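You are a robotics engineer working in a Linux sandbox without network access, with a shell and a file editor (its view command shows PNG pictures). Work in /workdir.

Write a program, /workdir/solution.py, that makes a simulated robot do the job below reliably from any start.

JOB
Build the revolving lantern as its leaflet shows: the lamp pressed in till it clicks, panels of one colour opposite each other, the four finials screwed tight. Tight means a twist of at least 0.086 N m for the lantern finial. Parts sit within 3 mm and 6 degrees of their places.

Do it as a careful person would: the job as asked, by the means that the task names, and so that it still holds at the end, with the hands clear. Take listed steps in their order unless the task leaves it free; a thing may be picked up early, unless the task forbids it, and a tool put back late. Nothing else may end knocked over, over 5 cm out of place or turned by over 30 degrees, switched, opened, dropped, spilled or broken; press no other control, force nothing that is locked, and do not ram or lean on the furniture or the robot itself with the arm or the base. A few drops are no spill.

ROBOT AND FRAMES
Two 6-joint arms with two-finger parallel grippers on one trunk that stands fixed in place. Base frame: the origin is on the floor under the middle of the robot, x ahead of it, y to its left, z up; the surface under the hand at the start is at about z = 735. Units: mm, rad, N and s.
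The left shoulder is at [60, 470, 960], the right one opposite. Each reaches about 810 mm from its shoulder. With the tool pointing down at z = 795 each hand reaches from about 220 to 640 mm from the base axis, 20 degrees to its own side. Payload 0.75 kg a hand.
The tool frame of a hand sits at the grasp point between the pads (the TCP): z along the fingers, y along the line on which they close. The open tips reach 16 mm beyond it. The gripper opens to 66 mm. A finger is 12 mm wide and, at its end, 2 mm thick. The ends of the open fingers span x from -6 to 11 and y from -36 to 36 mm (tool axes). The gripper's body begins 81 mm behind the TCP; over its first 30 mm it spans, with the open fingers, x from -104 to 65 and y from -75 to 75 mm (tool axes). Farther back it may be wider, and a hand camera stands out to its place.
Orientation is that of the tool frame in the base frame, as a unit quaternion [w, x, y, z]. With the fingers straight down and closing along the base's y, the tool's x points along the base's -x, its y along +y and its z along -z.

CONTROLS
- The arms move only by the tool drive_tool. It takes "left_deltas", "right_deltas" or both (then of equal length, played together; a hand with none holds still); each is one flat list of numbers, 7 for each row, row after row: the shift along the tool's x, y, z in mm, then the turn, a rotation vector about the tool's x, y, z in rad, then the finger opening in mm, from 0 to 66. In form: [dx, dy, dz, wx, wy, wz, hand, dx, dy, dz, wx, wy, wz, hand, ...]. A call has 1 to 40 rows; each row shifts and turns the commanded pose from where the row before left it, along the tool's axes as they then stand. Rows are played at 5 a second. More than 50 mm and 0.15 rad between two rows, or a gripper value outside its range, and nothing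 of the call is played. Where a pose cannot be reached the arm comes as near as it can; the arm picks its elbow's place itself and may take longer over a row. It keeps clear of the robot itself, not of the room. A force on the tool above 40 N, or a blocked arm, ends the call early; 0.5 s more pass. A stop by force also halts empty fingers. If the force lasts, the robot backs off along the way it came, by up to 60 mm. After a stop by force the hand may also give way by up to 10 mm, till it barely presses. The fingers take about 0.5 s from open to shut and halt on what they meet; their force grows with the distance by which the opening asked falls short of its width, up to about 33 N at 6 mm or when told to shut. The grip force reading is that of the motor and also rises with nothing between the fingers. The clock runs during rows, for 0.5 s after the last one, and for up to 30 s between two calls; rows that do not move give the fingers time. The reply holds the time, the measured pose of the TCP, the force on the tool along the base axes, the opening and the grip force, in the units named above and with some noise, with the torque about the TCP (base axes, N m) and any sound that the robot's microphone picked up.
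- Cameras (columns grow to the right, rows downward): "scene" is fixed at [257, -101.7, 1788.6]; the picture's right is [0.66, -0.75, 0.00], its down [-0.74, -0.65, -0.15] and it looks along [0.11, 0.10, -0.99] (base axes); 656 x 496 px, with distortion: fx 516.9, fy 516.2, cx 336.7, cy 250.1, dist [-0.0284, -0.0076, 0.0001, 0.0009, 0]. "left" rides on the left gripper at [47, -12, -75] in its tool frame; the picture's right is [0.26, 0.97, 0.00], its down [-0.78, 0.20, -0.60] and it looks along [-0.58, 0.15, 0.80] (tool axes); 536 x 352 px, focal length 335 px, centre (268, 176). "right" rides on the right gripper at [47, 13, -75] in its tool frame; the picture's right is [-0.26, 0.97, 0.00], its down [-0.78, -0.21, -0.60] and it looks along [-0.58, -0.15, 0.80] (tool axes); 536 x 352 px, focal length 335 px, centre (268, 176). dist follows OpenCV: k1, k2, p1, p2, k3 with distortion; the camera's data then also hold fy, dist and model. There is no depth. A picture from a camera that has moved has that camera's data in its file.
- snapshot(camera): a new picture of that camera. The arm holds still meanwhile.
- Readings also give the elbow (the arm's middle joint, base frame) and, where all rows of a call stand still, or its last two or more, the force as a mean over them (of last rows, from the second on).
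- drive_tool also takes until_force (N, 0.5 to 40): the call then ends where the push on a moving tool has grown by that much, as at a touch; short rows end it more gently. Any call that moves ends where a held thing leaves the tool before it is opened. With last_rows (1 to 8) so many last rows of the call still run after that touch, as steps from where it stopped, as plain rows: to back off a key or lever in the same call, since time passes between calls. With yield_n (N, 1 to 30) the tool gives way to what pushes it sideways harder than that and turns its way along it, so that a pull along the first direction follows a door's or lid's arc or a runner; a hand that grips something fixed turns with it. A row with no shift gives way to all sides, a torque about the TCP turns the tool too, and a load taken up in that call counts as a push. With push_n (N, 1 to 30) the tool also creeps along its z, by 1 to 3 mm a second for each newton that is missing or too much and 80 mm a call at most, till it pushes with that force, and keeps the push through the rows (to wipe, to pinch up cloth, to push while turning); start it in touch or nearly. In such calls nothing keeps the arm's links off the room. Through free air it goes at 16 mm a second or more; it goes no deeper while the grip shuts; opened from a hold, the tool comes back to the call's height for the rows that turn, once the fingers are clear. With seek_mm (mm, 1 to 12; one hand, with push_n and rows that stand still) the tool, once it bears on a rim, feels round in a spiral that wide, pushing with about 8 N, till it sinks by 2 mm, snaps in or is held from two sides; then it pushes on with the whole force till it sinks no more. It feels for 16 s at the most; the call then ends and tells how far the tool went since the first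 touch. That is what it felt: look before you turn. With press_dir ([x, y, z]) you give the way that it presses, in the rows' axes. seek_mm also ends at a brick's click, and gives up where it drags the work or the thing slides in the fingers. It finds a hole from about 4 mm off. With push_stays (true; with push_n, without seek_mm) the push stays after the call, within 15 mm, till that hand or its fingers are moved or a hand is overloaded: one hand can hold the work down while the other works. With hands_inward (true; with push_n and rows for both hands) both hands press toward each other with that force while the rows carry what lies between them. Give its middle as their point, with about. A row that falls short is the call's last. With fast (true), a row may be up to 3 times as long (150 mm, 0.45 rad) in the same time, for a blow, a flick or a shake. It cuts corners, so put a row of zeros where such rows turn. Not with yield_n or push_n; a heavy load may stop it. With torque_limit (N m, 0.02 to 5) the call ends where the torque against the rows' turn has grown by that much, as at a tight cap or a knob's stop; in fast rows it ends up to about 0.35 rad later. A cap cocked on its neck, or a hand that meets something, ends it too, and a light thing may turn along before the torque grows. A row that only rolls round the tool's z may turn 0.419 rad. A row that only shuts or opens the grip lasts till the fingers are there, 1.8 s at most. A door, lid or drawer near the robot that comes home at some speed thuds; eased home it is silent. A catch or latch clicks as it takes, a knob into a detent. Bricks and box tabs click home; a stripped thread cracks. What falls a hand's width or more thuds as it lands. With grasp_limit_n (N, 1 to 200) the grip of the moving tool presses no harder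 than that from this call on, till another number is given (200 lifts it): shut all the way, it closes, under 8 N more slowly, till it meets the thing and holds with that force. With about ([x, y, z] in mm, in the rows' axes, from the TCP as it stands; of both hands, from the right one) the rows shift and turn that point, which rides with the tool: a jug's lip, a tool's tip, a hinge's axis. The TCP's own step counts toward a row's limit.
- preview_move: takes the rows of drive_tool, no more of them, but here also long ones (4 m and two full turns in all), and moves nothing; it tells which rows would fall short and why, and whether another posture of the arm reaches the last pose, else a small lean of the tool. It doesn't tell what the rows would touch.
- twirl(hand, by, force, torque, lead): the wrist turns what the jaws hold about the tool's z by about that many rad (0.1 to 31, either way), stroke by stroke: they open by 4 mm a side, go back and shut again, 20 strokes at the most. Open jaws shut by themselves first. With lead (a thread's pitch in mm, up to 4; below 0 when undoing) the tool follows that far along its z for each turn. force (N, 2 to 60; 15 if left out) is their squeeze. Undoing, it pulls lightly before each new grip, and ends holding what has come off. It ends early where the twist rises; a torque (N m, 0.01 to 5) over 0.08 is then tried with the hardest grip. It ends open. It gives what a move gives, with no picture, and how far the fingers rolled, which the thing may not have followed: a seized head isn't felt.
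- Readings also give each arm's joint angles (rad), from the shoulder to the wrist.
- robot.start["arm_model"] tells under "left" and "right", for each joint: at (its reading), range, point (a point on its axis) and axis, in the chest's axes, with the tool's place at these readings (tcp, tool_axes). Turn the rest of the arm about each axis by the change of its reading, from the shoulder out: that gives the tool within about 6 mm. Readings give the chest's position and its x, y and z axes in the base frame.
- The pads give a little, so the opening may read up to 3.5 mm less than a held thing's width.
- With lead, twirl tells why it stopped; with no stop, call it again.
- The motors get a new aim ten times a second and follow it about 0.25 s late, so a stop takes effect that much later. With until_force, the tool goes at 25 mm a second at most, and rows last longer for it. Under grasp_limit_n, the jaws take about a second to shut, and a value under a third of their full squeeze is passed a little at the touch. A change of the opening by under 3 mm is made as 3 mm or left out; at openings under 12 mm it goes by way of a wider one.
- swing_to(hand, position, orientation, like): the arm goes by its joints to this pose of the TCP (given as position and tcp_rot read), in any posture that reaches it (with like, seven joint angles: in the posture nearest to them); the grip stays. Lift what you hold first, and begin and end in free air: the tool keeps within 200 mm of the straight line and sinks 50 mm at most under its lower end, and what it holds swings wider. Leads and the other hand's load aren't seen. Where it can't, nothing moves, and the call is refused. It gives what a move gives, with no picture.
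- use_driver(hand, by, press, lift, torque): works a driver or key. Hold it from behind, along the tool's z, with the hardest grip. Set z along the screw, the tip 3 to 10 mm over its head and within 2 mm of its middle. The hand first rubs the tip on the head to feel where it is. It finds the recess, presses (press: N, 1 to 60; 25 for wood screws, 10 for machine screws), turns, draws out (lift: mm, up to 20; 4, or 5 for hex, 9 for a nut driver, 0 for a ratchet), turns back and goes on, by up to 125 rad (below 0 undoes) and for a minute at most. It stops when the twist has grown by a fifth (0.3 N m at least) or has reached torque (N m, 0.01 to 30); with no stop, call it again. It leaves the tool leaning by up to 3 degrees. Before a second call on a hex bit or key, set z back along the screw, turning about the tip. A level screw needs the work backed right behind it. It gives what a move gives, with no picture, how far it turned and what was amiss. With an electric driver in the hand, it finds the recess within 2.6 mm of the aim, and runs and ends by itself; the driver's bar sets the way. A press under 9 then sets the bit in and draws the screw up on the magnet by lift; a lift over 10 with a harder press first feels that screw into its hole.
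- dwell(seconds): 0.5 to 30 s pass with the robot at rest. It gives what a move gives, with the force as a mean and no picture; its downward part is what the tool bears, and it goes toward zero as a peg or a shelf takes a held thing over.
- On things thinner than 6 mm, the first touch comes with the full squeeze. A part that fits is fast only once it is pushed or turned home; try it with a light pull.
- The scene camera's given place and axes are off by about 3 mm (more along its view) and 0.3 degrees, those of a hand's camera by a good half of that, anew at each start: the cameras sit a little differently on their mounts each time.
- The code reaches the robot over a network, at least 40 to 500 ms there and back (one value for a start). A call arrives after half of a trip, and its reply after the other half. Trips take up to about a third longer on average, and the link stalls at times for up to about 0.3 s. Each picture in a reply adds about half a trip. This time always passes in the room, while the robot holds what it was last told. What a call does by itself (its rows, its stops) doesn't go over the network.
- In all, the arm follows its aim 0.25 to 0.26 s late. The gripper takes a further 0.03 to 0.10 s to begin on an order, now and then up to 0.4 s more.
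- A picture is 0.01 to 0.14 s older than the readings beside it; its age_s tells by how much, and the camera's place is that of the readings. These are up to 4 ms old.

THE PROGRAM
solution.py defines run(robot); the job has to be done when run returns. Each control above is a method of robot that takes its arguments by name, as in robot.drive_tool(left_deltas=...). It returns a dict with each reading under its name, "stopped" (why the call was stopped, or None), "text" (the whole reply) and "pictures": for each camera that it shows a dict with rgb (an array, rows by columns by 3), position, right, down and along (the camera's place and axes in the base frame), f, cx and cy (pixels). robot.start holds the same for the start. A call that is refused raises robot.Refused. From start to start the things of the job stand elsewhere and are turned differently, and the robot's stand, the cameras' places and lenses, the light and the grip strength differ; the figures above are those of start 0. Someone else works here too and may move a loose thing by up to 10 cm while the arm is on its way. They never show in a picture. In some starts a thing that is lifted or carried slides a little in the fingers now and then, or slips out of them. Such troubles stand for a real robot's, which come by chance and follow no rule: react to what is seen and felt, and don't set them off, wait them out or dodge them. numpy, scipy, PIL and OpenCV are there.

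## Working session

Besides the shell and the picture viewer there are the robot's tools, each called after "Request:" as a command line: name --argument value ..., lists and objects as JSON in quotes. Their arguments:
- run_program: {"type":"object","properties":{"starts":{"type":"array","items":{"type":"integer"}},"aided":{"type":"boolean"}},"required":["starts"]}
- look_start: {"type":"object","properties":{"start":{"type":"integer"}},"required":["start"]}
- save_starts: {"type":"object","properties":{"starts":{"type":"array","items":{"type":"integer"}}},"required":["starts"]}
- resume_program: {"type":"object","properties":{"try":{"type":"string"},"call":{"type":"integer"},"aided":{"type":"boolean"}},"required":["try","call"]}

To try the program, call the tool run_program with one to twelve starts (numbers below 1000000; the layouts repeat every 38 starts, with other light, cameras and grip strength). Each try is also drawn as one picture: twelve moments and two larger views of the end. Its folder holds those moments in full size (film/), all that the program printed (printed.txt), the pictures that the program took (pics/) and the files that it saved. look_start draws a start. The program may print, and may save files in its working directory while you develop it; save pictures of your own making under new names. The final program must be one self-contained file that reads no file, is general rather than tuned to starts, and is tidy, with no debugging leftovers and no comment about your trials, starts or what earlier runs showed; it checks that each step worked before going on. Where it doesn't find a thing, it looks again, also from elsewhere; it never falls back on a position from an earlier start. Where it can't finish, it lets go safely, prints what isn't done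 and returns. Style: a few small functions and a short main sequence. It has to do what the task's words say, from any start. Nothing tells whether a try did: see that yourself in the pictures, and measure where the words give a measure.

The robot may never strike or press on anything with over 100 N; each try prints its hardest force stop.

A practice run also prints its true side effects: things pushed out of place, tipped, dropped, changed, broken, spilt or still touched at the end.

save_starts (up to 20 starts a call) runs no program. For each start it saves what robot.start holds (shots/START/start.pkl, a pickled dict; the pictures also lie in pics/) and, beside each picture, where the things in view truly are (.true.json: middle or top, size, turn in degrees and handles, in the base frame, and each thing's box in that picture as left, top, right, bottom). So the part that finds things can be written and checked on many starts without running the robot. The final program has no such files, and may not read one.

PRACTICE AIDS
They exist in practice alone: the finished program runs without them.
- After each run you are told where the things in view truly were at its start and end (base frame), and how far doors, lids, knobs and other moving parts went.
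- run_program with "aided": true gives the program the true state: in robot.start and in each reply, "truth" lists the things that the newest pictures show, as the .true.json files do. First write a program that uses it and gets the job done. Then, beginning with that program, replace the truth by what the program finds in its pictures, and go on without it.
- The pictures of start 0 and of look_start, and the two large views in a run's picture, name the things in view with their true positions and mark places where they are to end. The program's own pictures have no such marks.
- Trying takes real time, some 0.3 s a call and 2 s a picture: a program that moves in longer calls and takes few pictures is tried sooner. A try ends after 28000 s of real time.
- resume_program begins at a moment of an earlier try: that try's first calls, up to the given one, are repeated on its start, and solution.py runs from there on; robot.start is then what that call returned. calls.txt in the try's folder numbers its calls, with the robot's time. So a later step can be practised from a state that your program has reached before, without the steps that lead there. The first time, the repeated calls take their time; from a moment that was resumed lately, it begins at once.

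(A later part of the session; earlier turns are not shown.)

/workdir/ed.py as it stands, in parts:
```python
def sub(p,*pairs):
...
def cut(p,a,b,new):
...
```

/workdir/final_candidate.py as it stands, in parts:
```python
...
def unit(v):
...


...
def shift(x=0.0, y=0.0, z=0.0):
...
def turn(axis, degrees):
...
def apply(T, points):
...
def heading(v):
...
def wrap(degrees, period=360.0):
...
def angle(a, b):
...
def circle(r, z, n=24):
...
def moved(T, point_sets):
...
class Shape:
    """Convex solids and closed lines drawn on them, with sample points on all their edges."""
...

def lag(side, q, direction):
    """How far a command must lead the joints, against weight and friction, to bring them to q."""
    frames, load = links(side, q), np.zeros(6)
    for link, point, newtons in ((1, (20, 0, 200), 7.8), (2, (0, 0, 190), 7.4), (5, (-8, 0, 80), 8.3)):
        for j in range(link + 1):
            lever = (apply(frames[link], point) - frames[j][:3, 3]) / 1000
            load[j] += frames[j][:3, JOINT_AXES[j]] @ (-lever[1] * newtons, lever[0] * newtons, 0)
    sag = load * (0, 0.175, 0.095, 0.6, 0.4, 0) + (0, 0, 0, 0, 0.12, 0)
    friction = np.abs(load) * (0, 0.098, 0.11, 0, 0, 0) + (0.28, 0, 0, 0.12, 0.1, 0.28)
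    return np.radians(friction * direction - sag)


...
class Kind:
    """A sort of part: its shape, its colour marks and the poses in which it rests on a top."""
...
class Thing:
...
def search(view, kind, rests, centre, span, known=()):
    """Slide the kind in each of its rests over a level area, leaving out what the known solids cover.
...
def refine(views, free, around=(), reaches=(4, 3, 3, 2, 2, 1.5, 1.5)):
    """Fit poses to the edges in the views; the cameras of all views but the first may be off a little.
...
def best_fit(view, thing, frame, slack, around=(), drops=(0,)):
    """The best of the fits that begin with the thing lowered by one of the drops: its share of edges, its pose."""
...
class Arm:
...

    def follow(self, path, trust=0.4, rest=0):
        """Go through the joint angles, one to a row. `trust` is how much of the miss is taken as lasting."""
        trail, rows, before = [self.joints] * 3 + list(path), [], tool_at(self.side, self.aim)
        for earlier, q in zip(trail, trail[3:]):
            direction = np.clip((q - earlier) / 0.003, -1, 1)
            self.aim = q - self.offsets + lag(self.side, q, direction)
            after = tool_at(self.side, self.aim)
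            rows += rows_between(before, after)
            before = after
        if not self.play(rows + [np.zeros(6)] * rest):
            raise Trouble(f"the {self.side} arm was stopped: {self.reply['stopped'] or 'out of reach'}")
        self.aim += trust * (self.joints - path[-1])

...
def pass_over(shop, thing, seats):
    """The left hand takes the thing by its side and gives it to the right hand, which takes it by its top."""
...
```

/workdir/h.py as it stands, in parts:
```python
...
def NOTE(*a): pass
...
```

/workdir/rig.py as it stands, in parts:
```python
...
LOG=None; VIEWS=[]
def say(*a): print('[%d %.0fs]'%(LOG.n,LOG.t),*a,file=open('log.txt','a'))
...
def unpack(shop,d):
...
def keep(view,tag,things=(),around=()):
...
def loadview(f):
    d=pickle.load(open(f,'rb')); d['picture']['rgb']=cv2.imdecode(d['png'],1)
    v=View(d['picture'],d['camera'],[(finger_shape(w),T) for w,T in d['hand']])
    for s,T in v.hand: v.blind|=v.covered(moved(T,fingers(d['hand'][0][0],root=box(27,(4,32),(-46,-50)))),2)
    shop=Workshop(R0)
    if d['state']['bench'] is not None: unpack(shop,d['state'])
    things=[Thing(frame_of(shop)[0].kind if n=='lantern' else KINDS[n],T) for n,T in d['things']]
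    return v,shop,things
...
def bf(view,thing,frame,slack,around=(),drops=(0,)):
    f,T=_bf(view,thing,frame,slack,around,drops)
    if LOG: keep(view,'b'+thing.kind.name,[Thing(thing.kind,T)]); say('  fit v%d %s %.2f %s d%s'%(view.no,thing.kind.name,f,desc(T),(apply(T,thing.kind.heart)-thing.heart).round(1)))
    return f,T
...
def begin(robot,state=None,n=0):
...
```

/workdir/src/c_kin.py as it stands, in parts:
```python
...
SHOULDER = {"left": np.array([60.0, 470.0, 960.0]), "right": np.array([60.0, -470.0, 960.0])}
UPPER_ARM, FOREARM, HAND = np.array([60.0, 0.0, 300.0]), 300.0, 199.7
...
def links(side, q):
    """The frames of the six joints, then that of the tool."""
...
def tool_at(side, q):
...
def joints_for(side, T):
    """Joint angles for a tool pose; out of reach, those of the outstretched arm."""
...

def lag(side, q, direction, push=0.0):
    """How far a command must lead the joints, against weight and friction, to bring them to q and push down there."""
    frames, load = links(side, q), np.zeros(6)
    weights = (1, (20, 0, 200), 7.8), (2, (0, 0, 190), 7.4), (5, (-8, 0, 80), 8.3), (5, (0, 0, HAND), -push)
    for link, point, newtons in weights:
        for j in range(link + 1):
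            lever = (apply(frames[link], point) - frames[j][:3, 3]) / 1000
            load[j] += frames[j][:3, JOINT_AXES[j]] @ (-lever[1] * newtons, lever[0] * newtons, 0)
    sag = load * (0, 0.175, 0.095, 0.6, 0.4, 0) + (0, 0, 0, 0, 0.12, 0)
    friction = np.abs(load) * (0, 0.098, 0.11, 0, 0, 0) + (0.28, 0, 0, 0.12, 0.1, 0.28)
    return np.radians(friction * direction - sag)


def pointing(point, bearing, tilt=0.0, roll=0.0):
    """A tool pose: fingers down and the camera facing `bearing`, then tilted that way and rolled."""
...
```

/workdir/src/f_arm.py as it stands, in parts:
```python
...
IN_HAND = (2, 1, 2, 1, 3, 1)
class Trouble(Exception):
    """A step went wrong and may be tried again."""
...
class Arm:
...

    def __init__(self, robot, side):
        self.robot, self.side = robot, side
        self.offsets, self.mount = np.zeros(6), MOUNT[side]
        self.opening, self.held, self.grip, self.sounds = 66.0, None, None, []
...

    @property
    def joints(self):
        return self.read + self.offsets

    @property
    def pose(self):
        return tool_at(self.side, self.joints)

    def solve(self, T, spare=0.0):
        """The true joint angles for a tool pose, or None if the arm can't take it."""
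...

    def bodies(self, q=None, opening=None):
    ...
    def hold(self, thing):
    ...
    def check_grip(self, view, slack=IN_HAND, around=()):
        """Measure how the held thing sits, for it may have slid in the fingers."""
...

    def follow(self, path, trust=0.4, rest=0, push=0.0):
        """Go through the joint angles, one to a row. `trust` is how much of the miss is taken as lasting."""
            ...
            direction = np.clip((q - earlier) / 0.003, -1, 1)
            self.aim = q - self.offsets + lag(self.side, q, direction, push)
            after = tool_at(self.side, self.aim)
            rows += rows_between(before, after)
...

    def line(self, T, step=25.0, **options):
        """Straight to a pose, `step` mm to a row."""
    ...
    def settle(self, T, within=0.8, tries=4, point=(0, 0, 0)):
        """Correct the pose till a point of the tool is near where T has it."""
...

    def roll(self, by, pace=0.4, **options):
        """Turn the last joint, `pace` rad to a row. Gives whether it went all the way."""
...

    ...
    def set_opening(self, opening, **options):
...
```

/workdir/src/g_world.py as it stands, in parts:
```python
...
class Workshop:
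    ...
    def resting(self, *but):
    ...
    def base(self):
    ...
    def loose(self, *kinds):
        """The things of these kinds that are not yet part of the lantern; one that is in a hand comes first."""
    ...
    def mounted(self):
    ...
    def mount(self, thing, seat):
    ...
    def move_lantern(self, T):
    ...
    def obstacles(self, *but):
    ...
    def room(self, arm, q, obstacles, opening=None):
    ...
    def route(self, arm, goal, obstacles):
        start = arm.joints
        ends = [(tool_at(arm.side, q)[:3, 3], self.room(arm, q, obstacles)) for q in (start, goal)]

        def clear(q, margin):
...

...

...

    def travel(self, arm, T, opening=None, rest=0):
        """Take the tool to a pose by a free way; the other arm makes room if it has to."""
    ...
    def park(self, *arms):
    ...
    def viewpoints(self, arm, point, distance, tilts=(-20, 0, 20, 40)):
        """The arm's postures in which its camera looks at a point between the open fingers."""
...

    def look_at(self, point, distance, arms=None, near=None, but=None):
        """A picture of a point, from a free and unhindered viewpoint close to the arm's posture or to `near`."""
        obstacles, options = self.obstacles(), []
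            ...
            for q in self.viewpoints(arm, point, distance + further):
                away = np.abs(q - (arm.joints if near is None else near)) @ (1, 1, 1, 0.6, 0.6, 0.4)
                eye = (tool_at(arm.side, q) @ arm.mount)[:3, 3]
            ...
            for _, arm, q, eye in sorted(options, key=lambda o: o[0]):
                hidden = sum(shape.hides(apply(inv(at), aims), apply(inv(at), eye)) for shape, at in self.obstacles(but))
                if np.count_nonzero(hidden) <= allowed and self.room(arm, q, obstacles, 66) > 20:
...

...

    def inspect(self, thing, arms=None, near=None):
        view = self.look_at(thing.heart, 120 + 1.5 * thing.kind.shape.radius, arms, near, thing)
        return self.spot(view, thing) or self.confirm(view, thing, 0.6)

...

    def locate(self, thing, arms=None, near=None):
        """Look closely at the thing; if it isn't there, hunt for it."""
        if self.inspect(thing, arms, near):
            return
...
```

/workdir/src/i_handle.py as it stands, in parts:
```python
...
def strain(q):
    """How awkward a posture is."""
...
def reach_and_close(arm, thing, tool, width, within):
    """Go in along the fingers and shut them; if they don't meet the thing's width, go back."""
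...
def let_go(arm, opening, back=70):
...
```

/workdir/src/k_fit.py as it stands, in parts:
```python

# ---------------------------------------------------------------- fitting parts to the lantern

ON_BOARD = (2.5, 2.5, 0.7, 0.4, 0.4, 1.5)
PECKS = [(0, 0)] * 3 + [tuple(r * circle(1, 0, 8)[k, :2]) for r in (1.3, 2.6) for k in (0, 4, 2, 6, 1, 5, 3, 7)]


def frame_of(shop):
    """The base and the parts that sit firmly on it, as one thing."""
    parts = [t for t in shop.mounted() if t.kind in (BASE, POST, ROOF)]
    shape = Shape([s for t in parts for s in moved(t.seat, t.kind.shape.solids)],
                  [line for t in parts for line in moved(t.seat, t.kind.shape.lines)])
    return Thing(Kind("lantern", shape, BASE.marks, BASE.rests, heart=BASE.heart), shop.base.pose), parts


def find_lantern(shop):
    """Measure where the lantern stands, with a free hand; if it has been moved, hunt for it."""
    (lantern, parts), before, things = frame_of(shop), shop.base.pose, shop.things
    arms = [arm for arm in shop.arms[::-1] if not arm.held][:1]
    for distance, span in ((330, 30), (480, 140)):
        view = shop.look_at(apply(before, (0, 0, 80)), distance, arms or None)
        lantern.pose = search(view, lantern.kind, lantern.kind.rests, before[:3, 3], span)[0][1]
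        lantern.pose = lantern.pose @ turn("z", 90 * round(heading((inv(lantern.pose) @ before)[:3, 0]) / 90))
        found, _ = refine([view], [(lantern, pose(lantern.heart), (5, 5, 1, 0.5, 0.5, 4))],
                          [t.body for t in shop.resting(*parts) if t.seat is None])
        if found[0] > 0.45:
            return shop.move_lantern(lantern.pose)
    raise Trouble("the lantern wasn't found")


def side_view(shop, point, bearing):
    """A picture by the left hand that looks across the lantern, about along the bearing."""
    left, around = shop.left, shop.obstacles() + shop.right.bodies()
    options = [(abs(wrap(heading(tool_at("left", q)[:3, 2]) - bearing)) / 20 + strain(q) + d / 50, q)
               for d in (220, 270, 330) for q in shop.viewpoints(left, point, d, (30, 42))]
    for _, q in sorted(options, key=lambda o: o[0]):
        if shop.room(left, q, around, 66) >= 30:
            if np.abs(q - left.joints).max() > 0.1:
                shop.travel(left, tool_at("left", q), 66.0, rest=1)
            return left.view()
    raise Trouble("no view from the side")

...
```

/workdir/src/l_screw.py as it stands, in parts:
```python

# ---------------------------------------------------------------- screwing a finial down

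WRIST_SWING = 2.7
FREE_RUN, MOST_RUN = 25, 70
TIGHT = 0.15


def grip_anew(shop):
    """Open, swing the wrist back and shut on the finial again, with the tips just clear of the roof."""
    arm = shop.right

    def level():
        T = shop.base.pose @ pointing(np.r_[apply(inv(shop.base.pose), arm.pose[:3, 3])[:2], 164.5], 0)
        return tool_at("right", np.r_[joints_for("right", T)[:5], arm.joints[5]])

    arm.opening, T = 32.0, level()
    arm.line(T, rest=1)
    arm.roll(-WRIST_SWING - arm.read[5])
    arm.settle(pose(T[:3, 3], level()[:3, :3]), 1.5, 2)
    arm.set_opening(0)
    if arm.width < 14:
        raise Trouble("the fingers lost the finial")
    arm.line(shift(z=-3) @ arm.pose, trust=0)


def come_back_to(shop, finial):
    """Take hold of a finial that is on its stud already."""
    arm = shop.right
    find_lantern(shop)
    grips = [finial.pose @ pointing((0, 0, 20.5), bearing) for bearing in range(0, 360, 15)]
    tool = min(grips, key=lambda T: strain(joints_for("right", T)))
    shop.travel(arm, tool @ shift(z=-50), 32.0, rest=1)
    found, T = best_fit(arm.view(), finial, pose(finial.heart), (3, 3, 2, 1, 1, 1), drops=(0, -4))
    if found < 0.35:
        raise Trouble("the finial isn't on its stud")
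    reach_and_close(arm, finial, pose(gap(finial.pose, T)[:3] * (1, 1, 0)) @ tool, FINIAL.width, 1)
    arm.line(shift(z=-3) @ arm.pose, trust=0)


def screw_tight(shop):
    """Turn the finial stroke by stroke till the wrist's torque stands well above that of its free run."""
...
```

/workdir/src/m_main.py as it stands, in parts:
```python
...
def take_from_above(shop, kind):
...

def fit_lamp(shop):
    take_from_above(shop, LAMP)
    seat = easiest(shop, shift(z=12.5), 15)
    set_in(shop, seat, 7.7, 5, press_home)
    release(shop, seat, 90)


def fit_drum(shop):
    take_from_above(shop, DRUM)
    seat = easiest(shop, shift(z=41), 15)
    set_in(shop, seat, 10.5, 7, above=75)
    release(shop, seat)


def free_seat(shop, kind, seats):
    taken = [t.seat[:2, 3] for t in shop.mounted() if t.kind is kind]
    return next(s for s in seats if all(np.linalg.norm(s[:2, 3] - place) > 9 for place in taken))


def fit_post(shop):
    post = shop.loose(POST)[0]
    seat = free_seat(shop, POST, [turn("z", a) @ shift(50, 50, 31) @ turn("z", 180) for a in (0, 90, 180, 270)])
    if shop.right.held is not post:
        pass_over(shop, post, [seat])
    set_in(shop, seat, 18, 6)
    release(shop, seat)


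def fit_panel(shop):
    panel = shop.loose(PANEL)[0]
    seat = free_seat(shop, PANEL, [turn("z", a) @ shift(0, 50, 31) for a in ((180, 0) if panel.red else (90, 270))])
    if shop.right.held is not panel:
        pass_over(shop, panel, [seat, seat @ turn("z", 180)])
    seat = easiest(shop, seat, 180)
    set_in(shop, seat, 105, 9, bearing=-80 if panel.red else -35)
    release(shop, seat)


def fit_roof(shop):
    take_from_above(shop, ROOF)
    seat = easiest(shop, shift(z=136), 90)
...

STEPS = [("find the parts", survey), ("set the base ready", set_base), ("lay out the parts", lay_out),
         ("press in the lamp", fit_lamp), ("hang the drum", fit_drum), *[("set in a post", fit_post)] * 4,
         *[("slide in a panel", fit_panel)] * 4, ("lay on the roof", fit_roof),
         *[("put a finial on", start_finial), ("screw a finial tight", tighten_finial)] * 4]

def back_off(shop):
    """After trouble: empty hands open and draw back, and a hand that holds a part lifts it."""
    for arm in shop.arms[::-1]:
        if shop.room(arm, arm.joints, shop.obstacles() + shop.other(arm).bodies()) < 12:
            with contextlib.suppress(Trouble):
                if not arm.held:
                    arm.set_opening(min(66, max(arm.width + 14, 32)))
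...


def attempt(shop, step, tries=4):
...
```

```bash
cd /workdir; cut -c1-250 runs/028_start1/log.txt; cat t3.out
```

```text
[574 923s] start pos [ 1.3  0.1 20.9] q6 0.14 tw 0.09 w 16.7 [5.0, 3.8, 2.3] lead [ 0.31 -1.6   0.4   0.22 -0.5   0.15] None
[575 925s] first pos [ 1.7  0.6 20.8] q6 2.35 tw 0.10 w 16.7 [6.6, 4.6, 0.6] lead [ 0.35 -1.56  0.32  0.09 -0.21  0.57] None
[576 926s] open pos [ 0.8 -0.5 20.9] q6 2.35 tw 0.01 w 31.7 [6.8, 5.7, -0.2] lead [ 0.34 -2.03  0.01 -0.13 -0.13 -0.16] None
[579 930s] back pos [-0.4 -0.2 18.7] q6 -2.35 tw 0.10 w 31.7 [2.2, 1.6, -2.7] lead [ 0.17 -2.1  -0.25 -0.04 -0.25  0.27] None
[580 932s] shut pos [-0.9 -0.5 19.6] q6 -2.35 tw 0.09 w 16.5 [-1.4, -0.8, -0.1] lead [ 0.13 -1.99 -0.26  0.05 -0.43  0.2 ] None
[581 933s] press f1 pos [-0.9 -0.5 19.8] q6 -2.35 tw 0.05 w 16.5 [-2.0, -2.9, -0.5] lead [ 0.   -0.96 -0.11  0.03 -0.26 -0.  ] None
[582 934s] press f2 pos [-0.7 -0.3 19.6] q6 -2.35 tw 0.02 w 16.5 [0.4, 1.0, 0.7] lead [-0.   -0.65 -0.14  0.02 -0.05  0.11] None
[583 935s] press f3 pos [-0.7 -0.4 19.1] q6 -2.34 tw 0.07 w 16.5 [-4.2, -4.8, 2.3] lead [ 0.01 -0.47 -0.07  0.01 -0.07 -0.03] None
[584 936s] eased pos [-0.9 -0.5 19.2] q6 -2.35 tw -0.06 w 16.5 [-2.3, -2.0, -0.3] lead [ 0.01 -1.14 -0.12  0.02 -0.13 -0.28] None
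[585 940s] rolled pos [-1.4  0.7 18.9] q6 2.34 tw 0.08 w 16.5 [1.5, 0.8, -0.5] lead [-0.05 -1.21 -0.06 -0.17 -0.07  0.97] None
[586 941s] open pos [-0.3  0.7 20.2] q6 2.35 tw -0.04 w 31.7 [6.8, 6.6, -0.1] lead [-0.15 -2.06 -0.04 -0.13 -0.07 -0.26] None
[588 945s] back pos [-0.2 -0.3 20.3] q6 -2.35 tw 0.05 w 31.7 [-6.0, -5.8, -0.1] lead [-0.01 -0.62 -0.69  0.13 -0.16  0.21] None
[589 946s] shut pos [ 0.1 -0.  19.9] q6 -2.35 tw 0.07 w 16.5 [-5.9, -5.2, -0.6] lead [-0.01 -0.82 -0.42  0.14 -0.39  0.09] None
[590 947s] press p1 pos [ 0.8  1.  19.9] q6 -2.35 tw -0.03 w 16.5 [-1.3, -2.1, 5.3] lead [-0.09 -0.6   0.34  0.19 -0.27 -0.13] None
[591 949s] press p2 pos [ 1.3  1.2 19.6] q6 -2.35 tw -0.03 w 16.5 [1.6, 2.0, 8.6] lead [-0.18 -0.31  0.4   0.2  -0.26 -0.26] None
[592 950s] press p3 pos [ 2.1  1.5 19.7] q6 -2.35 tw -0.00 w 16.5 [-1.6, -1.4, 9.4] lead [-0.04 -0.22  0.66  0.14 -0.45 -0.08] None
[593 950s] eased pos [ 0.8  0.2 19.7] q6 -2.35 tw 0.00 w 16.5 [-3.7, -2.2, -0.2] lead [ 0.06 -0.94 -0.16  0.07  0.11  0.05] None
[594 955s] rolled pos [-0.6  1.  19.3] q6 2.35 tw 0.07 w 16.5 [-0.2, 1.8, 1.2] lead [-0.1  -0.88 -0.32  0.01  0.21  0.74] None
[595 956s] open pos [ 0.4  0.2 19.3] q6 2.35 tw -0.03 w 31.7 [5.3, 6.0, -0.2] lead [-0.22 -2.04 -0.02  0.08 -0.18 -0.2 ] None
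[597 959s] back pos [ 0.5 -0.8 19.9] q6 -2.35 tw 0.02 w 31.7 [4.0, 3.7, -0.9] lead [ 0.22 -2.11  0.15  0.14 -0.35  0.2 ] None
[598 960s] shut pos [ 0.5 -0.7 20. ] q6 -2.35 tw 0.05 w 16.7 [7.8, 5.3, 0.0] lead [ 0.25 -2.07  0.09  0.05 -0.26  0.24] None
[599 961s] press pos [ 0.7 -0.4 20.1] q6 -2.35 tw -0.01 w 16.7 [-1.2, -0.9, -0.1] lead [-0.04 -0.9  -0.09  0.1  -0.15 -0.06] None
[600 966s] rolled 0 pos [ 0.5  0.3 19.8] q6 2.34 tw 0.10 w 16.5 [1.6, 1.4, 1.8] lead [-0.05 -0.99 -0.   -0.06 -0.16  0.84] None
[601 966s] open pos [ 0.5 -1.3 19. ] q6 2.35 tw -0.08 w 31.7 [7.1, 6.0, -0.7] lead [ 0.2  -1.95 -0.19 -0.05  0.06 -0.24] None
[604 971s] back pos [ 0.6  0.1 20.7] q6 -2.35 tw 0.08 w 31.7 [3.0, 1.3, 1.0] lead [ 0.11 -1.18  0.12  0.05 -0.26  0.31] None
[605 972s] shut pos [ 0.5  0.2 20.7] q6 -2.35 tw 0.03 w 16.7 [0.7, 0.2, 1.5] lead [ 0.13 -1.12  0.02 -0.04 -0.14  0.12] None
[606 973s] press pos [ 0.5  0.2 20.7] q6 -2.35 tw 0.02 w 16.7 [-0.7, -2.3, 0.6] lead [ 0.   -0.89 -0.11  0.03 -0.23 -0.  ] None
[607 977s] rolled 1 pos [ 0.6  0.8 20.1] q6 2.35 tw 0.10 w 16.7 [2.0, 2.2, 2.7] lead [ 0.03 -0.91 -0.19 -0.15  0.06  0.54] None
[608 978s] open pos [ 0.8  0.2 19.9] q6 2.36 tw -0.04 w 31.7 [3.3, 2.6, 1.2] lead [ 0.14 -1.28 -0.39 -0.13  0.13 -0.15] None
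[609 980s] back pos [-0.1 -0.4 20. ] q6 -2.35 tw -0.04 w 31.7 [-1.9, -1.6, -0.4] lead [ 0.13 -1.35 -0.25 -0.18 -0.34 -0.62] None
[610 982s] shut pos [-0.1 -0.2 20.1] q6 -2.35 tw -0.08 w 16.7 [-2.6, -2.4, 0.6] lead [ 0.15 -1.32 -0.28 -0.26 -0.26 -0.24] None
[611 982s] press pos [-0.  -0.1 20.2] q6 -2.35 tw 0.01 w 16.7 [-3.3, -2.6, 0.4] lead [-0.   -0.91 -0.05  0.03 -0.26 -0.  ] None
[613 997s] rolled 2 pos [-0.9  0.6 19.4] q6 2.34 tw 0.11 w 16.7 [2.4, 2.7, 0.9] lead [-0.09 -0.88 -0.27 -0.06 -0.    0.78] None
[614 998s] open pos [ 0.2 -0.5 19.5] q6 2.35 tw -0.09 w 31.7 [-0.9, -1.1, -2.2] lead [-0.11 -1.53 -0.48  0.02 -0.13 -0.22] None
[615 1001s] back pos [-0.   0.2 19.9] q6 -2.35 tw -0.05 w 31.7 [-1.6, -0.6, -2.0] lead [-0.06 -1.5  -0.46 -0.29 -0.08 -0.61] None
[616 1002s] shut pos [ 0.5  0.4 20. ] q6 -2.36 tw -0.09 w 16.7 [2.9, 3.2, 0.4] lead [-0.11 -1.48 -0.46 -0.12  0.07 -0.24] None
[617 1003s] press pos [ 0.7  0.2 20.4] q6 -2.36 tw -0.01 w 16.7 [-0.5, -0.9, 0.6] lead [ 0.03 -0.87 -0.06  0.03 -0.3   0.26] None
[619 1015s] rolled 3 pos [ 0.5  1.2 19.3] q6 2.34 tw 0.14 w 16.7 [1.7, 1.5, 2.3] lead [-0.02 -0.85 -0.31 -0.09  0.23  0.87] None
[620 1016s] open pos [-0.5  0.6 19.2] q6 2.34 tw -0.01 w 31.7 [-2.9, -0.2, -1.5] lead [-0.12 -1.38 -0.7  -0.12  0.02  0.11] None
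[623 1021s] back pos [-0.7  0.1 19.5] q6 -2.35 tw 0.07 w 31.7 [6.1, 5.7, 0.1] lead [-0.07 -1.77  0.02 -0.05 -0.23  0.49] None
[624 1022s] shut pos [-0.7  0.1 19. ] q6 -2.35 tw 0.09 w 16.7 [6.1, 5.3, 0.2] lead [-0.07 -1.69 -0.21 -0.06  0.09  0.39] None
[625 1023s] press pos [-0.7  0.1 19.1] q6 -2.35 tw -0.02 w 16.7 [2.1, 1.5, 3.4] lead [ 0.   -0.88 -0.1   0.02 -0.24 -0.23] None
[627 1037s] rolled 4 pos [-0.2  0.4 18.3] q6 2.34 tw 0.11 w 16.7 [1.6, 1.2, 3.3] lead [ 0.05 -0.79 -0.43 -0.07  0.36  0.8 ] None
[628 1038s] open pos [-0.6  0.2 19.6] q6 2.35 tw -0.09 w 31.7 [-6.6, -5.0, -1.3] lead [ 0.05 -0.65 -0.81 -0.26  0.02 -0.17] None
[629 1041s] back pos [ 0.6  0.3 20.5] q6 -2.35 tw -0.08 w 31.7 [-2.7, -1.4, 0.6] lead [ 0.04 -0.72 -0.52 -0.01 -0.11 -0.46] None
[630 1042s] shut pos [ 0.7  0.4 20.7] q6 -2.36 tw -0.05 w 17.4 [-6.1, -5.2, 0.4] lead [ 0.04 -0.87 -0.24  0.   -0.41 -0.01] None
[631 1043s] press pos [ 0.8  0.4 20.7] q6 -2.36 tw -0.06 w 17.4 [-0.8, -0.6, 0.9] lead [ 0.01 -0.91 -0.08  0.03 -0.24  0.01] None
[632 1052s]   >> drive_tool {'stopped': 'stopped in row 28 (right hand): the torque grew by the amount asked; the commanded pose is now the measured one'}
[632 1052s] rolled 5 pos [ 0.7  0.3 20.6] q6 0.25 tw -0.12 w 17.4 [0.7, 0.9, 0.4] lead [ 0.   -1.37 -0.36 -0.   -0.14  0.  ] stopped in row 28 (right hand): the torque grew by the amount asked; the commanded pose is now the measured one
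[632 1052s] time_s: 1052.4
left_position: [288.4, -97.5, 957.0]
left_tcp_rot: [0.309, 0.458, 0.815, -0.177]
left_contact_force: [-0.5, 0.7, -0.3]
left_moment: [-0.05, -0.03, -0.01]
left_grip_width: 65.6
left_gripper_force: 0.0
left_joint angles: [1.23, 0.494, 0.0, 1.381, -0.25, 0.564, 0.37]
left_elbow: [125.3, 286.0, 1196.0]
right_position: [416.4, -146.4, 909.0]
right_tcp_rot: [-0.023, -0.233, 0.972, 0.001]

[633 1053s] press pos [ 0.8  0.4 20.5] q6 0.25 tw -0.08 w 17.4 [2.1, 3.0, 6.2] lead [-0.02 -0.89 -0.17  0.05 -0.14  0.19] None
[634 1054s]   >> drive_tool {'stopped': 'stopped in row 3 (right hand): the torque grew by the amount asked; the commanded pose is now the measured one'}
[634 1054s] again pos [ 0.3  0.5 20.5] q6 0.29 tw -0.05 w 17.6 [0.3, 0.4, 1.1] lead [ 0.   -1.37 -0.36 -0.   -0.13  0.  ] stopped in row 3 (right hand): the torque grew by the amount asked; the commanded pose is now the measured one
[635 1055s] press pos [ 0.2  0.6 20.5] q6 0.29 tw -0.08 w 17.6 [-0.6, 0.2, 3.2] lead [-0.04 -0.84 -0.23  0.05 -0.13  0.19] None
[636 1056s]   >> drive_tool {'stopped': 'stopped in row 3 (right hand): the torque grew by the amount asked; the commanded pose is now the measured one'}
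[636 1056s] again pos [ 0.7  1.2 20.2] q6 0.36 tw -0.03 w 17.6 [-0.1, 0.7, 1.2] lead [ 0.   -1.37 -0.36 -0.01 -0.14  0.  ] stopped in row 3 (right hand): the torque grew by the amount asked; the commanded pose is now the measured one
[641 1066s]   search v641 lantern 0.51 0.43 0.41 0.39 (364.9 -189.5 744.9 | yaw 88.0 lean 0.0>0)
[641 1066s]   fit v[641] lantern 0.70 (364.4 -188.7 744.4 | yaw -2.2 lean 0.3>-113) d[-0.5  0.7 -0.5]
0 d R0|f R0 R45|BASE 0|r|f R12 R45|f R45 R45|l R53w9 R45 3s
1 d R0|f R45|r R0|BASE 30|f R0 R45|f R15 R45|l R24 R45|f R45 R45 R0 2s
2 f R0 R45|f R0 R45|l R0 R45|r R0|BASE 30|f R12 R45|f R30 R45|d 2s
3 f R45|d R0|BASE 0|f R45|f R15 R45|r|l R45|f R19 R45 1s
4 l R45|r R0|f R45|BASE 30|f R0 R45|f R15 R45|d R15|f R45 R45 3s
5 l R45|d R0|f R45|BASE 15|f R0 R45|f R12 R45|f|r 1s
6 f R45|BASE 0|r|f R0 R45|f R45|f R45 R45|l R53 R45|d L0 1s
7 l R45|BASE 15|f R45|d|f R15 R45|r|f R15 R45|f R30 R45 1s
8 f R45|r R0|BASE 30|f R0 R45|d|f R19 R45|f L15 R45|l L15 R45 2s
9 d R0|l R0 R45|BASE 0|f R0 R45|f R15 R45|r|f R0 R45|f R30 R45 2s
10 f R0 R45|f R0 R45|d R0|BASE 15|f R0 R45|f R0 R45|r|l L15 R0 R45 5s
11 f R45|f R0 R45|BASE 15|d|f R0 R45|r|f R30 R45|l L28w18 R0 R45 3s
12 f R45|f R0 R45|d R0|BASE 15|f R45|f R0 R45|r|l L0 R45 1s
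13 d R0|f R0 R45|f R15 R45|BASE 45|f R0 R45|l R12 R45|r R15|f FAIL 2s
14 f R0 R45|l R0 R45|d R0|BASE 0|f R0 R45|f R30 R45|r|f R45 58s
15 d R0|f R0 R45|r R0|BASE 15|f R12 R45|f R0 R45|l R15 R45|f R45 2s
16 f R15 R45|f R0 R45|d R0|BASE 30|f R0 R45|f R0 R45|r|l L15 R0 R45 2s
17 f R45|BASE 30|f R0 R45|l R45|f R15 R45|r|d R60|f R30 R45 1s
18 f R45|BASE 15|f R0 R45|d|r|f R0 R45|f R12 R45|l L15 R15 R45 2s
19 d R0|f R45|f R0 R45|BASE 45|f R0 R45|f R45|r R30|l L15 R45 2s
20 f R45|f R0 R45|r R0|BASE 15|d|f R19 R45|f R19 R45|l L0 R0 R0 R0 R0 LOOP 21s
21 l R45|BASE 0|f R45|f R0 R45|f R0 R45|r|f FAIL|d R60 1s
22 f R45|d R0|f R0 R45|BASE 15|f R0 R45|r R15|f FAIL|l L12 R15 FAIL 16s
23 r R0|f R0 R45|f R0 R45|BASE 0|d|f R0 R45 R0|l R15 R0 R45|f R0 R45 6s
24 l R0 R45|d R0|f R45|BASE 0|f R45|r|f FAIL|f R45 R45 2s
25 f R45|f R0 R45|l R0 R45|BASE 30|f R0 R45|f R0 R45|d|r 1s
26 f R0 R45|f R0 R45|d R0|r R0|BASE 15|f R0 R45|f FAIL|l L32w3 R45 6s
27 f R0 R45|f R0 R45|l R0 R45|f R45|BASE 30|r|f R30 R45|d L0 1s
28 f R45|f R0 R45|d R0|BASE 0|r|f R0 R45|f R15 R45|l R53 R45 1s
29 d R0|f R45|f R45|BASE 0|f R0 R45|f R15 R45|r|l R46 R45 1s
30 f R0 R45|d R0|f R0 R45|f R0 R45|BASE 30|f R0 R45|r|l R45 1s
31 f R0 R45|l R45|f R45|d R0|BASE 0|r|f R0 R45|f R45 1s
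32 l R45|f R0 R45|r R0|BASE 30|d|f R15 R45|f R30 R45|f R30 R45 1s
33 f R45|f R0 R45|d R0|f R0 R45|BASE 0|r|l R0 R45|f R15 R45 1s
34 f R45|d R0|f R0 R45|f R0 R45|BASE 0|f R0 R45|r|l L15w18 R0 R45 2s
35 f R0 R45|f R0 R45|BASE 0|f R0 R45|d|f R0 R45|r|l R45w9 R45 2s
36 d R0|BASE 0|f R0 R45|l R0 R45|r|f R15 R45|f R12 R45|f R45 R45 1s
37 d R0|f R0 R45|f R15 R45|BASE 0|f R0 R45|f R0 R45|r|l L15 R45 3s
```

```bash
cd /workdir
python - <<'EOF'
from ed import *
sub('src/c_kin.py',
('''def lag(side, q, direction, push=0.0):
    """How far a command must lead the joints, against weight and friction, to bring them to q and push down there."""
    frames, load = links(side, q), np.zeros(6)
    weights = (1, (20, 0, 200), 7.8), (2, (0, 0, 190), 7.4), (5, (-8, 0, 80), 8.3), (5, (0, 0, HAND), -push)
    for link, point, newtons in weights:
''','''def lag(side, q, direction):
    """How far a command must lead the joints, against weight and friction, to bring them to q."""
    frames, load = links(side, q), np.zeros(6)
    for link, point, newtons in ((1, (20, 0, 200), 7.8), (2, (0, 0, 190), 7.4), (5, (-8, 0, 80), 8.3)):
'''))
sub('src/f_arm.py',
('def follow(self, path, trust=0.4, rest=0, push=0.0):','def follow(self, path, trust=0.4, rest=0):'),
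('lag(self.side, q, direction, push)\n','lag(self.side, q, direction)\n'),
('''    def roll(self, by''','''    def press(self, T, depth, step=8.0):
        """Aim `depth` mm below a pose, and a little inward, since a soft arm that presses down slides outward."""
        inward = unit((SHOULDER[self.side] - T[:3, 3]) * (1, 1, 0))
        self.line(pose(depth * (0.25 * inward - UP)) @ T, step, trust=0)

    def roll(self, by'''),
('''    @property
    def twist(self):
        """The torque that the last joint works against, friction included."""
        return -self.pose[:3, 2] @ self.reply[self.side + "_moment"]

''',''))
open('/workdir/src/k_fit.py','w').write('''

# ---------------------------------------------------------------- fitting parts to the lantern

ON_BOARD = (2.5, 2.5, 0.7, 0.4, 0.4, 1.5)
PECKS = [(0, 0)] * 3 + [tuple(r * circle(1, 0, 8)[k, :2]) for r in (1.3, 2.6) for k in (0, 4, 2, 6, 1, 5, 3, 7)]


def frame_of(shop):
    """The base and the parts that sit firmly on it, as one thing, and the bodies of the other things."""
    parts = [t for t in shop.mounted() if t.kind in (BASE, POST, ROOF)]
    shape = Shape([s for t in parts for s in moved(t.seat, t.kind.shape.solids)],
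                  [line for t in parts for line in moved(t.seat, t.kind.shape.lines)])
    lantern = Thing(Kind("lantern", shape, BASE.marks, BASE.rests, heart=BASE.heart), shop.base.pose)
    return lantern, [t.body for t in shop.resting(*parts)]


def find_lantern(shop):
    """Measure where the lantern stands, with a free hand; if it has been moved, hunt for it."""
    lantern, before = frame_of(shop)[0], shop.base.pose
    arms = [arm for arm in shop.arms[::-1] if not arm.held][:1]
    for distance, span in ((330, 40), (480, 140)):
        view = shop.look_at(apply(before, (0, 0, 80)), distance, arms or None, but=shop.mounted())
        lantern.pose = search(view, lantern.kind, lantern.kind.rests, before[:3, 3], span)[0][1]
        lantern.pose = lantern.pose @ turn("z", 90 * round(heading((inv(lantern.pose) @ before)[:3, 0]) / 90))
        found, T = best_fit(view, lantern, pose(lantern.heart), (5, 5, 1, 0.5, 0.5, 4), shop.obstacles(*shop.mounted()))
        if found > 0.45:
            return shop.move_lantern(T)
    raise Trouble("the lantern wasn't found")


def tool_over(shop, seat, up, aside=(0, 0)):
    return shop.base.pose @ seat @ shift(*aside, up) @ inv(shop.right.grip)


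def watch(shop, seat, entry, bearing):
    """Bring the left hand's camera to look across the lantern at the seat's mouth, about along the bearing."""
    left, right = shop.arms
    around = shop.obstacles() + [body for up in (0, entry + 30)
                                 for body in right.bodies(joints_for("right", tool_over(shop, seat, up)))]
    mouth = apply(shop.base.pose @ seat, (0, 0, entry + 15))
    options = [(abs(wrap(heading(tool_at("left", q)[:3, 2]) - bearing)) / 20 + strain(q) + d / 50, q)
               for d in (220, 270, 330) for q in shop.viewpoints(left, mouth, d, (15, 30, 42))]
    for _, q in sorted(options, key=lambda o: o[0] + angle(tool_at("left", o[1])[:3, 2], UP) / 20):
        if shop.room(left, q, around, 66) >= 30:
            return shop.travel(left, tool_at("left", q), 66.0)
    raise Trouble("no view from the side")


def measure(shop):
    """Fit the part in the right hand, and the lantern, to new pictures by both hands."""
    arm, (lantern, around) = shop.right, frame_of(shop)
    views = [arm.view(), shop.left.view()]
    if not arm.check_grip(views[0], around=around + [lantern.body]):
        raise Trouble(f"the {arm.held.kind.name} sits askew in the hand")
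    part = Thing(arm.held.kind, arm.held.pose)
    found, _ = refine(views, [(part, arm.pose, IN_HAND), (lantern, pose(lantern.heart), ON_BOARD)], around)
    if found[1] < 0.4:
        raise Trouble("the lantern isn't where it was")
    arm.held.pose = part.pose
    arm.hold(arm.held)
    shop.move_lantern(lantern.pose)


def height_over(shop, seat):
    """How far the highest corner of the held part's foot is above its place."""
    corners = shop.right.held.kind.shape.corners
    foot = corners[corners[:, 2] < corners[:, 2].min() + 0.1]
    height = (apply(inv(shop.base.pose @ seat) @ shop.right.held.pose, foot) - foot)[:, 2].max()
    NOTE("height", round(height, 1), gap(tool_over(shop, seat, 0), shop.right.pose))
    return height


def easiest(shop, seat, step):
    """The seat, turned by so many steps that it suits the right arm best."""
    def effort(seat):
        q = shop.right.solve(tool_over(shop, seat, 0))
        return 99 if q is None else strain(q)

    return min((seat @ turn("z", a) for a in range(0, 360, step)), key=effort)


def lower_home(shop, seat):
    """Lower the part till it bears on its seat; if it sticks, press a little harder. Gives whether it got there."""
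    for depth in (2, 5):
        shop.right.press(tool_over(shop, seat, 0), depth)
        measure(shop)
        if height_over(shop, seat) < 2.5:
            return True
    return False


def press_home(shop, seat):
    """Press harder and harder till a click is heard. Gives whether it was."""
    arm = shop.right
    for depth in range(2, 19, 2):
        if any("snap" in sound or "click" in sound for sound in arm.sounds):
            return True
        arm.press(tool_over(shop, seat, 0), depth, step=4)
        NOTE("press", depth, gap(tool_over(shop, seat, 0), arm.pose))
    return False


def set_in(shop, seat, entry, finish=lower_home, bearing=-60, above=30, dodge=0):
    """Feel the part in the right hand into its seat, which it begins to enter `entry` mm above it.

    It comes down `dodge` mm beside its line and goes in only once both cameras show it in the seat's mouth.
    """
    arm, probe = shop.right, min(6, entry + 1.5)
    shop.travel(arm, tool_over(shop, seat, entry + above, (0, dodge)))
    watch(shop, seat, entry, bearing)
    measure(shop)
    arm.sounds.clear()
    if dodge:
        arm.line(tool_over(shop, seat, entry + 5, (0, dodge)), step=10)
        measure(shop)
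        arm.settle(tool_over(shop, seat, entry + 5, (0, dodge)), 1, 2, arm.grip[:3, 3])
    for aside in PECKS:
        arm.line(tool_over(shop, seat, entry + 5, aside), step=6)
        measure(shop)
        arm.settle(tool_over(shop, seat, entry + 4, aside), 1.3, 2, arm.grip[:3, 3])
        arm.line(tool_over(shop, seat, entry - probe, aside), step=3, trust=0)
        NOTE("peck", np.round(aside, 1), gap(tool_over(shop, seat, entry - probe), arm.pose))
        measure(shop)
        if height_over(shop, seat) < entry - min(probe, entry) / 2 and finish(shop, seat):
            return
    arm.line(tool_over(shop, seat, entry + above), step=10)
    raise Trouble(f"the {arm.held.kind.name} didn't go in")


def check_seated(shop, part):
    found, T = best_fit(shop.right.view(), part, pose(part.heart), (2, 2, 1, 2, 2, 2), shop.obstacles(part)[1:])
    NOTE("left", part.kind.name, round(found, 2), gap(part.pose, T))
    if found < 0.3:
        part.seat = None
        raise Trouble(f"the {part.kind.name} didn't stay in its place")


def release(shop, seat, back=60):
    """Take the push off the part, leave it in its seat and see that it stays there."""
    arm, part = shop.right, shop.right.held
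    arm.line(arm.pose, trust=0)
    shop.mount(part, seat)
    let_go(arm, min(66, part.kind.width + 13), back)
    part.pose = shop.base.pose @ seat
    check_seated(shop, part)
''')
open('/workdir/src/l_screw.py','w').write('''

# ---------------------------------------------------------------- screwing a finial down

STROKE = 1.5 * np.pi
FREE_RUN, MOST_RUN = 25, 75
TWISTS = (0.1, 0.12, 0.12)


def over_stud(arm, finial, wrist):
    """The tool's pose on the finial's axis with the tips just clear of the roof and the last joint at an angle."""
    q = joints_for(arm.side, finial.pose @ pointing((0, 0, 20), 0))
    return tool_at(arm.side, np.r_[q[:5], wrist + arm.offsets[5]])


def open_round(arm, finial):
    arm.opening = 32.0
    arm.line(over_stud(arm, finial, arm.read[5]), rest=1)


def grip_anew(arm, finial):
    """Swing back by three quarters of a turn: the fingers then shut across their last grip and centre the finial."""
    open_round(arm, finial)
    arm.roll(-STROKE / 2 - arm.read[5])
    arm.settle(over_stud(arm, finial, arm.read[5]), 1.2, 2)
    arm.set_opening(0)
    if arm.width < 14:
        raise Trouble("the fingers lost the finial")


def come_back_to(shop, finial):
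    """Bring the fingers round a finial that is on its stud already."""
    arm = shop.right
    tool = over_stud(arm, finial, 0)
    shop.travel(arm, tool @ shift(z=-50), 32.0, rest=1)
    check_seated(shop, finial)
    reach_and_close(arm, finial, tool, FINIAL.width, 1)


def screw_tight(arm, finial, free_run):
    """Turn stroke by stroke, slowly after the free run, till the twist stops the wrist again and again at one place."""
    turned, stops = 0, 0
    while stops < len(TWISTS):
        if turned > MOST_RUN:
            raise Trouble("the finial doesn't get tight")
        if arm.read[5] > STROKE / 2 - 0.1:
            grip_anew(arm, finial)
        before, slow = arm.read[5], turned > free_run
        arm.press(arm.pose, 3 if slow else 2)
        through = arm.roll(STROKE / 2 - before, 0.04 if stops else 0.1 if slow else 0.4, torque_limit=TWISTS[stops])
        turned += max(arm.read[5] - before, 0.2)
        stops = 0 if through else stops + 1 if arm.read[5] - before < 0.4 else 1
        NOTE("roll", round(turned, 2), stops, round(arm.read[5] - before, 2), arm.width, apply(inv(finial.pose), arm.pose[:3, 3]))
''')
cut('src/m_main.py','def fit_lamp','STEPS = [','''def fit_lamp(shop):
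    take_from_above(shop, LAMP)
    seat = easiest(shop, shift(z=12.5), 15)
    set_in(shop, seat, 7.7, press_home)
    release(shop, seat, 90)


def fit_drum(shop):
    take_from_above(shop, DRUM)
    seat = easiest(shop, shift(z=39), 15)
    set_in(shop, seat, 9.5, above=75)
    release(shop, seat)


def free_seat(shop, kind, seats):
    taken = [t.seat[:2, 3] for t in shop.mounted() if t.kind is kind]
    return next(s for s in seats if all(np.linalg.norm(s[:2, 3] - place) > 9 for place in taken))


def fit_post(shop):
    post = shop.loose(POST)[0]
    seat = free_seat(shop, POST, [turn("z", a) @ shift(50, 50, 31) @ turn("z", 180) for a in (0, 90, 180, 270)])
    if shop.right.held is not post:
        pass_over(shop, post, [seat])
    set_in(shop, seat, 18)
    release(shop, seat)


def fit_panel(shop):
    panel = shop.loose(PANEL)[0]
    seat = free_seat(shop, PANEL, [turn("z", a) @ shift(0, 50, 31) for a in ((180, 0) if panel.red else (90, 270))])
    if shop.right.held is not panel:
        pass_over(shop, panel, [seat, seat @ turn("z", 180)])
    seat = easiest(shop, seat, 180)
    set_in(shop, seat, 105, bearing=-80 if panel.red else -35, dodge=7)
    release(shop, seat)


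def fit_roof(shop):
    take_from_above(shop, ROOF)
    seat = easiest(shop, shift(z=136), 90)
    set_in(shop, seat, 16)
    release(shop, seat)


def start_finial(shop):
    finial = take_from_above(shop, FINIAL)
    seat = free_seat(shop, FINIAL, [turn("z", a) @ shift(50, 50, 144) for a in (0, 180, 90, 270)])
    set_in(shop, easiest(shop, seat @ shift(z=4.2), 15), 3.8)
    shop.mount(finial, seat)


def tighten_finial(shop):
    finial, arm = shop.newest, shop.right
    if finial.seat is None:
        start_finial(shop)
        finial = shop.newest
    fresh, arm.held = arm.held is finial, None
    if not fresh:
        come_back_to(shop, finial)
    screw_tight(arm, finial, FREE_RUN if fresh else 0)
    open_round(arm, finial)
    arm.line(arm.pose @ shift(z=-60))
    check_seated(shop, finial)


''')
sub('src/m_main.py',('''            back_off(shop)
    return False''','''            back_off(shop)
            with contextlib.suppress(Trouble):
                if shop.mounted():
                    shop.park(*[arm for arm in shop.arms if arm.held and shop.room(arm, arm.joints, [(TOWER, shop.base.pose @ shift(z=100))]) < 30])
                    find_lantern(shop)
    return False'''))
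sub('src/g_world.py',('arms=None, near=None, but=None):','arms=None, but=()):'),
('close to the arm\'s posture or to `near`."""','close to the arm\'s posture."""'),
('(arm.joints if near is None else near)','arm.joints'),
('in self.obstacles(but))','in self.obstacles(*but))'),
('def inspect(self, thing, arms=None, near=None):','def inspect(self, thing, arms=None):'),
('arms, near, thing)','arms, [thing])'),
('def locate(self, thing, arms=None, near=None):','def locate(self, thing, arms=None):'),
('self.inspect(thing, arms, near)','self.inspect(thing, arms)'))
sub('rig.py',("things=[Thing(frame_of(shop)[0].kind","things=[Thing(frame_of(shop)[0].kind"),
("if LOG: keep(view,'b'+thing.kind.name,[Thing(thing.kind,T)]); say(","if LOG and sys._getframe(2).f_code.co_name!='measure': keep(view,'b'+thing.kind.name,[Thing(thing.kind,T)]); say("))
EOF
cat > x1.py <<'EOF'
from rig import *
import rig
def go(robot):
    shop=begin(robot); d=pickle.load(open('/workdir/runs/027_start1/state_15.pkl','rb')); unpack(shop,d); rig.LOG.n=d['n']
    arm=shop.right; fin=shop.newest; arm.held=None; fin.pose=shop.base.pose@fin.seat
    screw_tight(arm,fin,25)
    for i in range(6):
        if i==0: arm.press(arm.pose,3)
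        arm.roll(.015); say('twist',-arm.pose[:3,2]@arm.reply['right_moment'],arm.read[5],arm.width)
    open_round(arm,fin); arm.line(arm.pose@shift(z=-60)); check_seated(shop,fin)
    for k in (16,17):
        say('STEP',k); attempt(shop,STEPS[k][1])
EOF
python -c "import h"
```

```text
(no output)
```

Request:
resume_program --try "027_start1" --call 574

```text
start 1: the program ran to its end; ended at 1205 s after 146 calls; force stops 0; side effects: none; picture: runs/029_start1/film.png
truly, at the start (base frame, mm): lantern base middle [532.0, -6.0, 759.0], turned -92.0 degrees; lantern drum middle [304.0, -284.0, 773.0], turned 125.0 degrees; lantern post middle [378.0, 246.0, 815.0], turned -92.0 degrees; lantern post middle [376.0, 196.0, 815.0], turned -92.0 degrees; lantern post middle [374.0, 146.0, 815.0], turned -92.0 degrees; lantern post middle [372.0, 96.0, 815.0], turned -92.0 degrees; red lantern panel middle [479.0, 182.0, 795.0], turned -92.0 degrees; yellow lantern panel middle [574.0, 177.0, 795.0], turned -92.0 degrees; red lantern panel middle [527.0, 179.0, 795.0], turned -92.0 degrees; yellow lantern panel middle [622.0, 175.0, 795.0], turned -92.0 degrees; lantern roof middle [533.0, -255.0, 760.0], turned -42.0 degrees; spindle lamp middle [456.0, 94.0, 758.0], turned 7.0 degrees; lantern finial middle [382.0, -209.0, 753.0], turned -10.0 degrees; lantern finial middle [427.0, -87.0, 753.0], turned 88.0 degrees; lantern finial middle [650.0, -64.0, 753.0], turned 43.0 degrees; lantern finial middle [334.0, 44.0, 753.0], turned 3.0 degrees
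truly, at the end (base frame, mm): lantern base middle [361.0, -189.0, 759.0], turned -93.0 degrees; lantern drum middle [362.0, -189.0, 816.0], turned 173.0 degrees; lantern post middle [414.0, -142.0, 826.0], turned 174.0 degrees; lantern post middle [314.0, -136.0, 826.0], turned -93.0 degrees; lantern post middle [309.0, -236.0, 827.0], turned -4.0 degrees; lantern post middle [408.0, -242.0, 826.0], turned 87.0 degrees; red lantern panel middle [359.0, -239.0, 826.0], turned 176.0 degrees; yellow lantern panel middle [311.0, -186.0, 826.0], turned 87.0 degrees; red lantern panel middle [364.0, -139.0, 826.0], turned 177.0 degrees; yellow lantern panel middle [411.0, -192.0, 826.0], turned -93.0 degrees; lantern roof middle [361.0, -190.0, 896.0], turned 87.0 degrees; spindle lamp middle [361.0, -189.0, 805.0], turned -119.0 degrees; lantern finial middle [414.0, -142.0, 900.0], turned -85.0 degrees; lantern finial middle [309.0, -235.0, 901.0], turned 32.0 degrees; lantern finial middle [493.0, -480.0, 747.0], turned -83.0 degrees; lantern finial middle [466.0, -525.0, 747.0], turned -178.0 degrees
```

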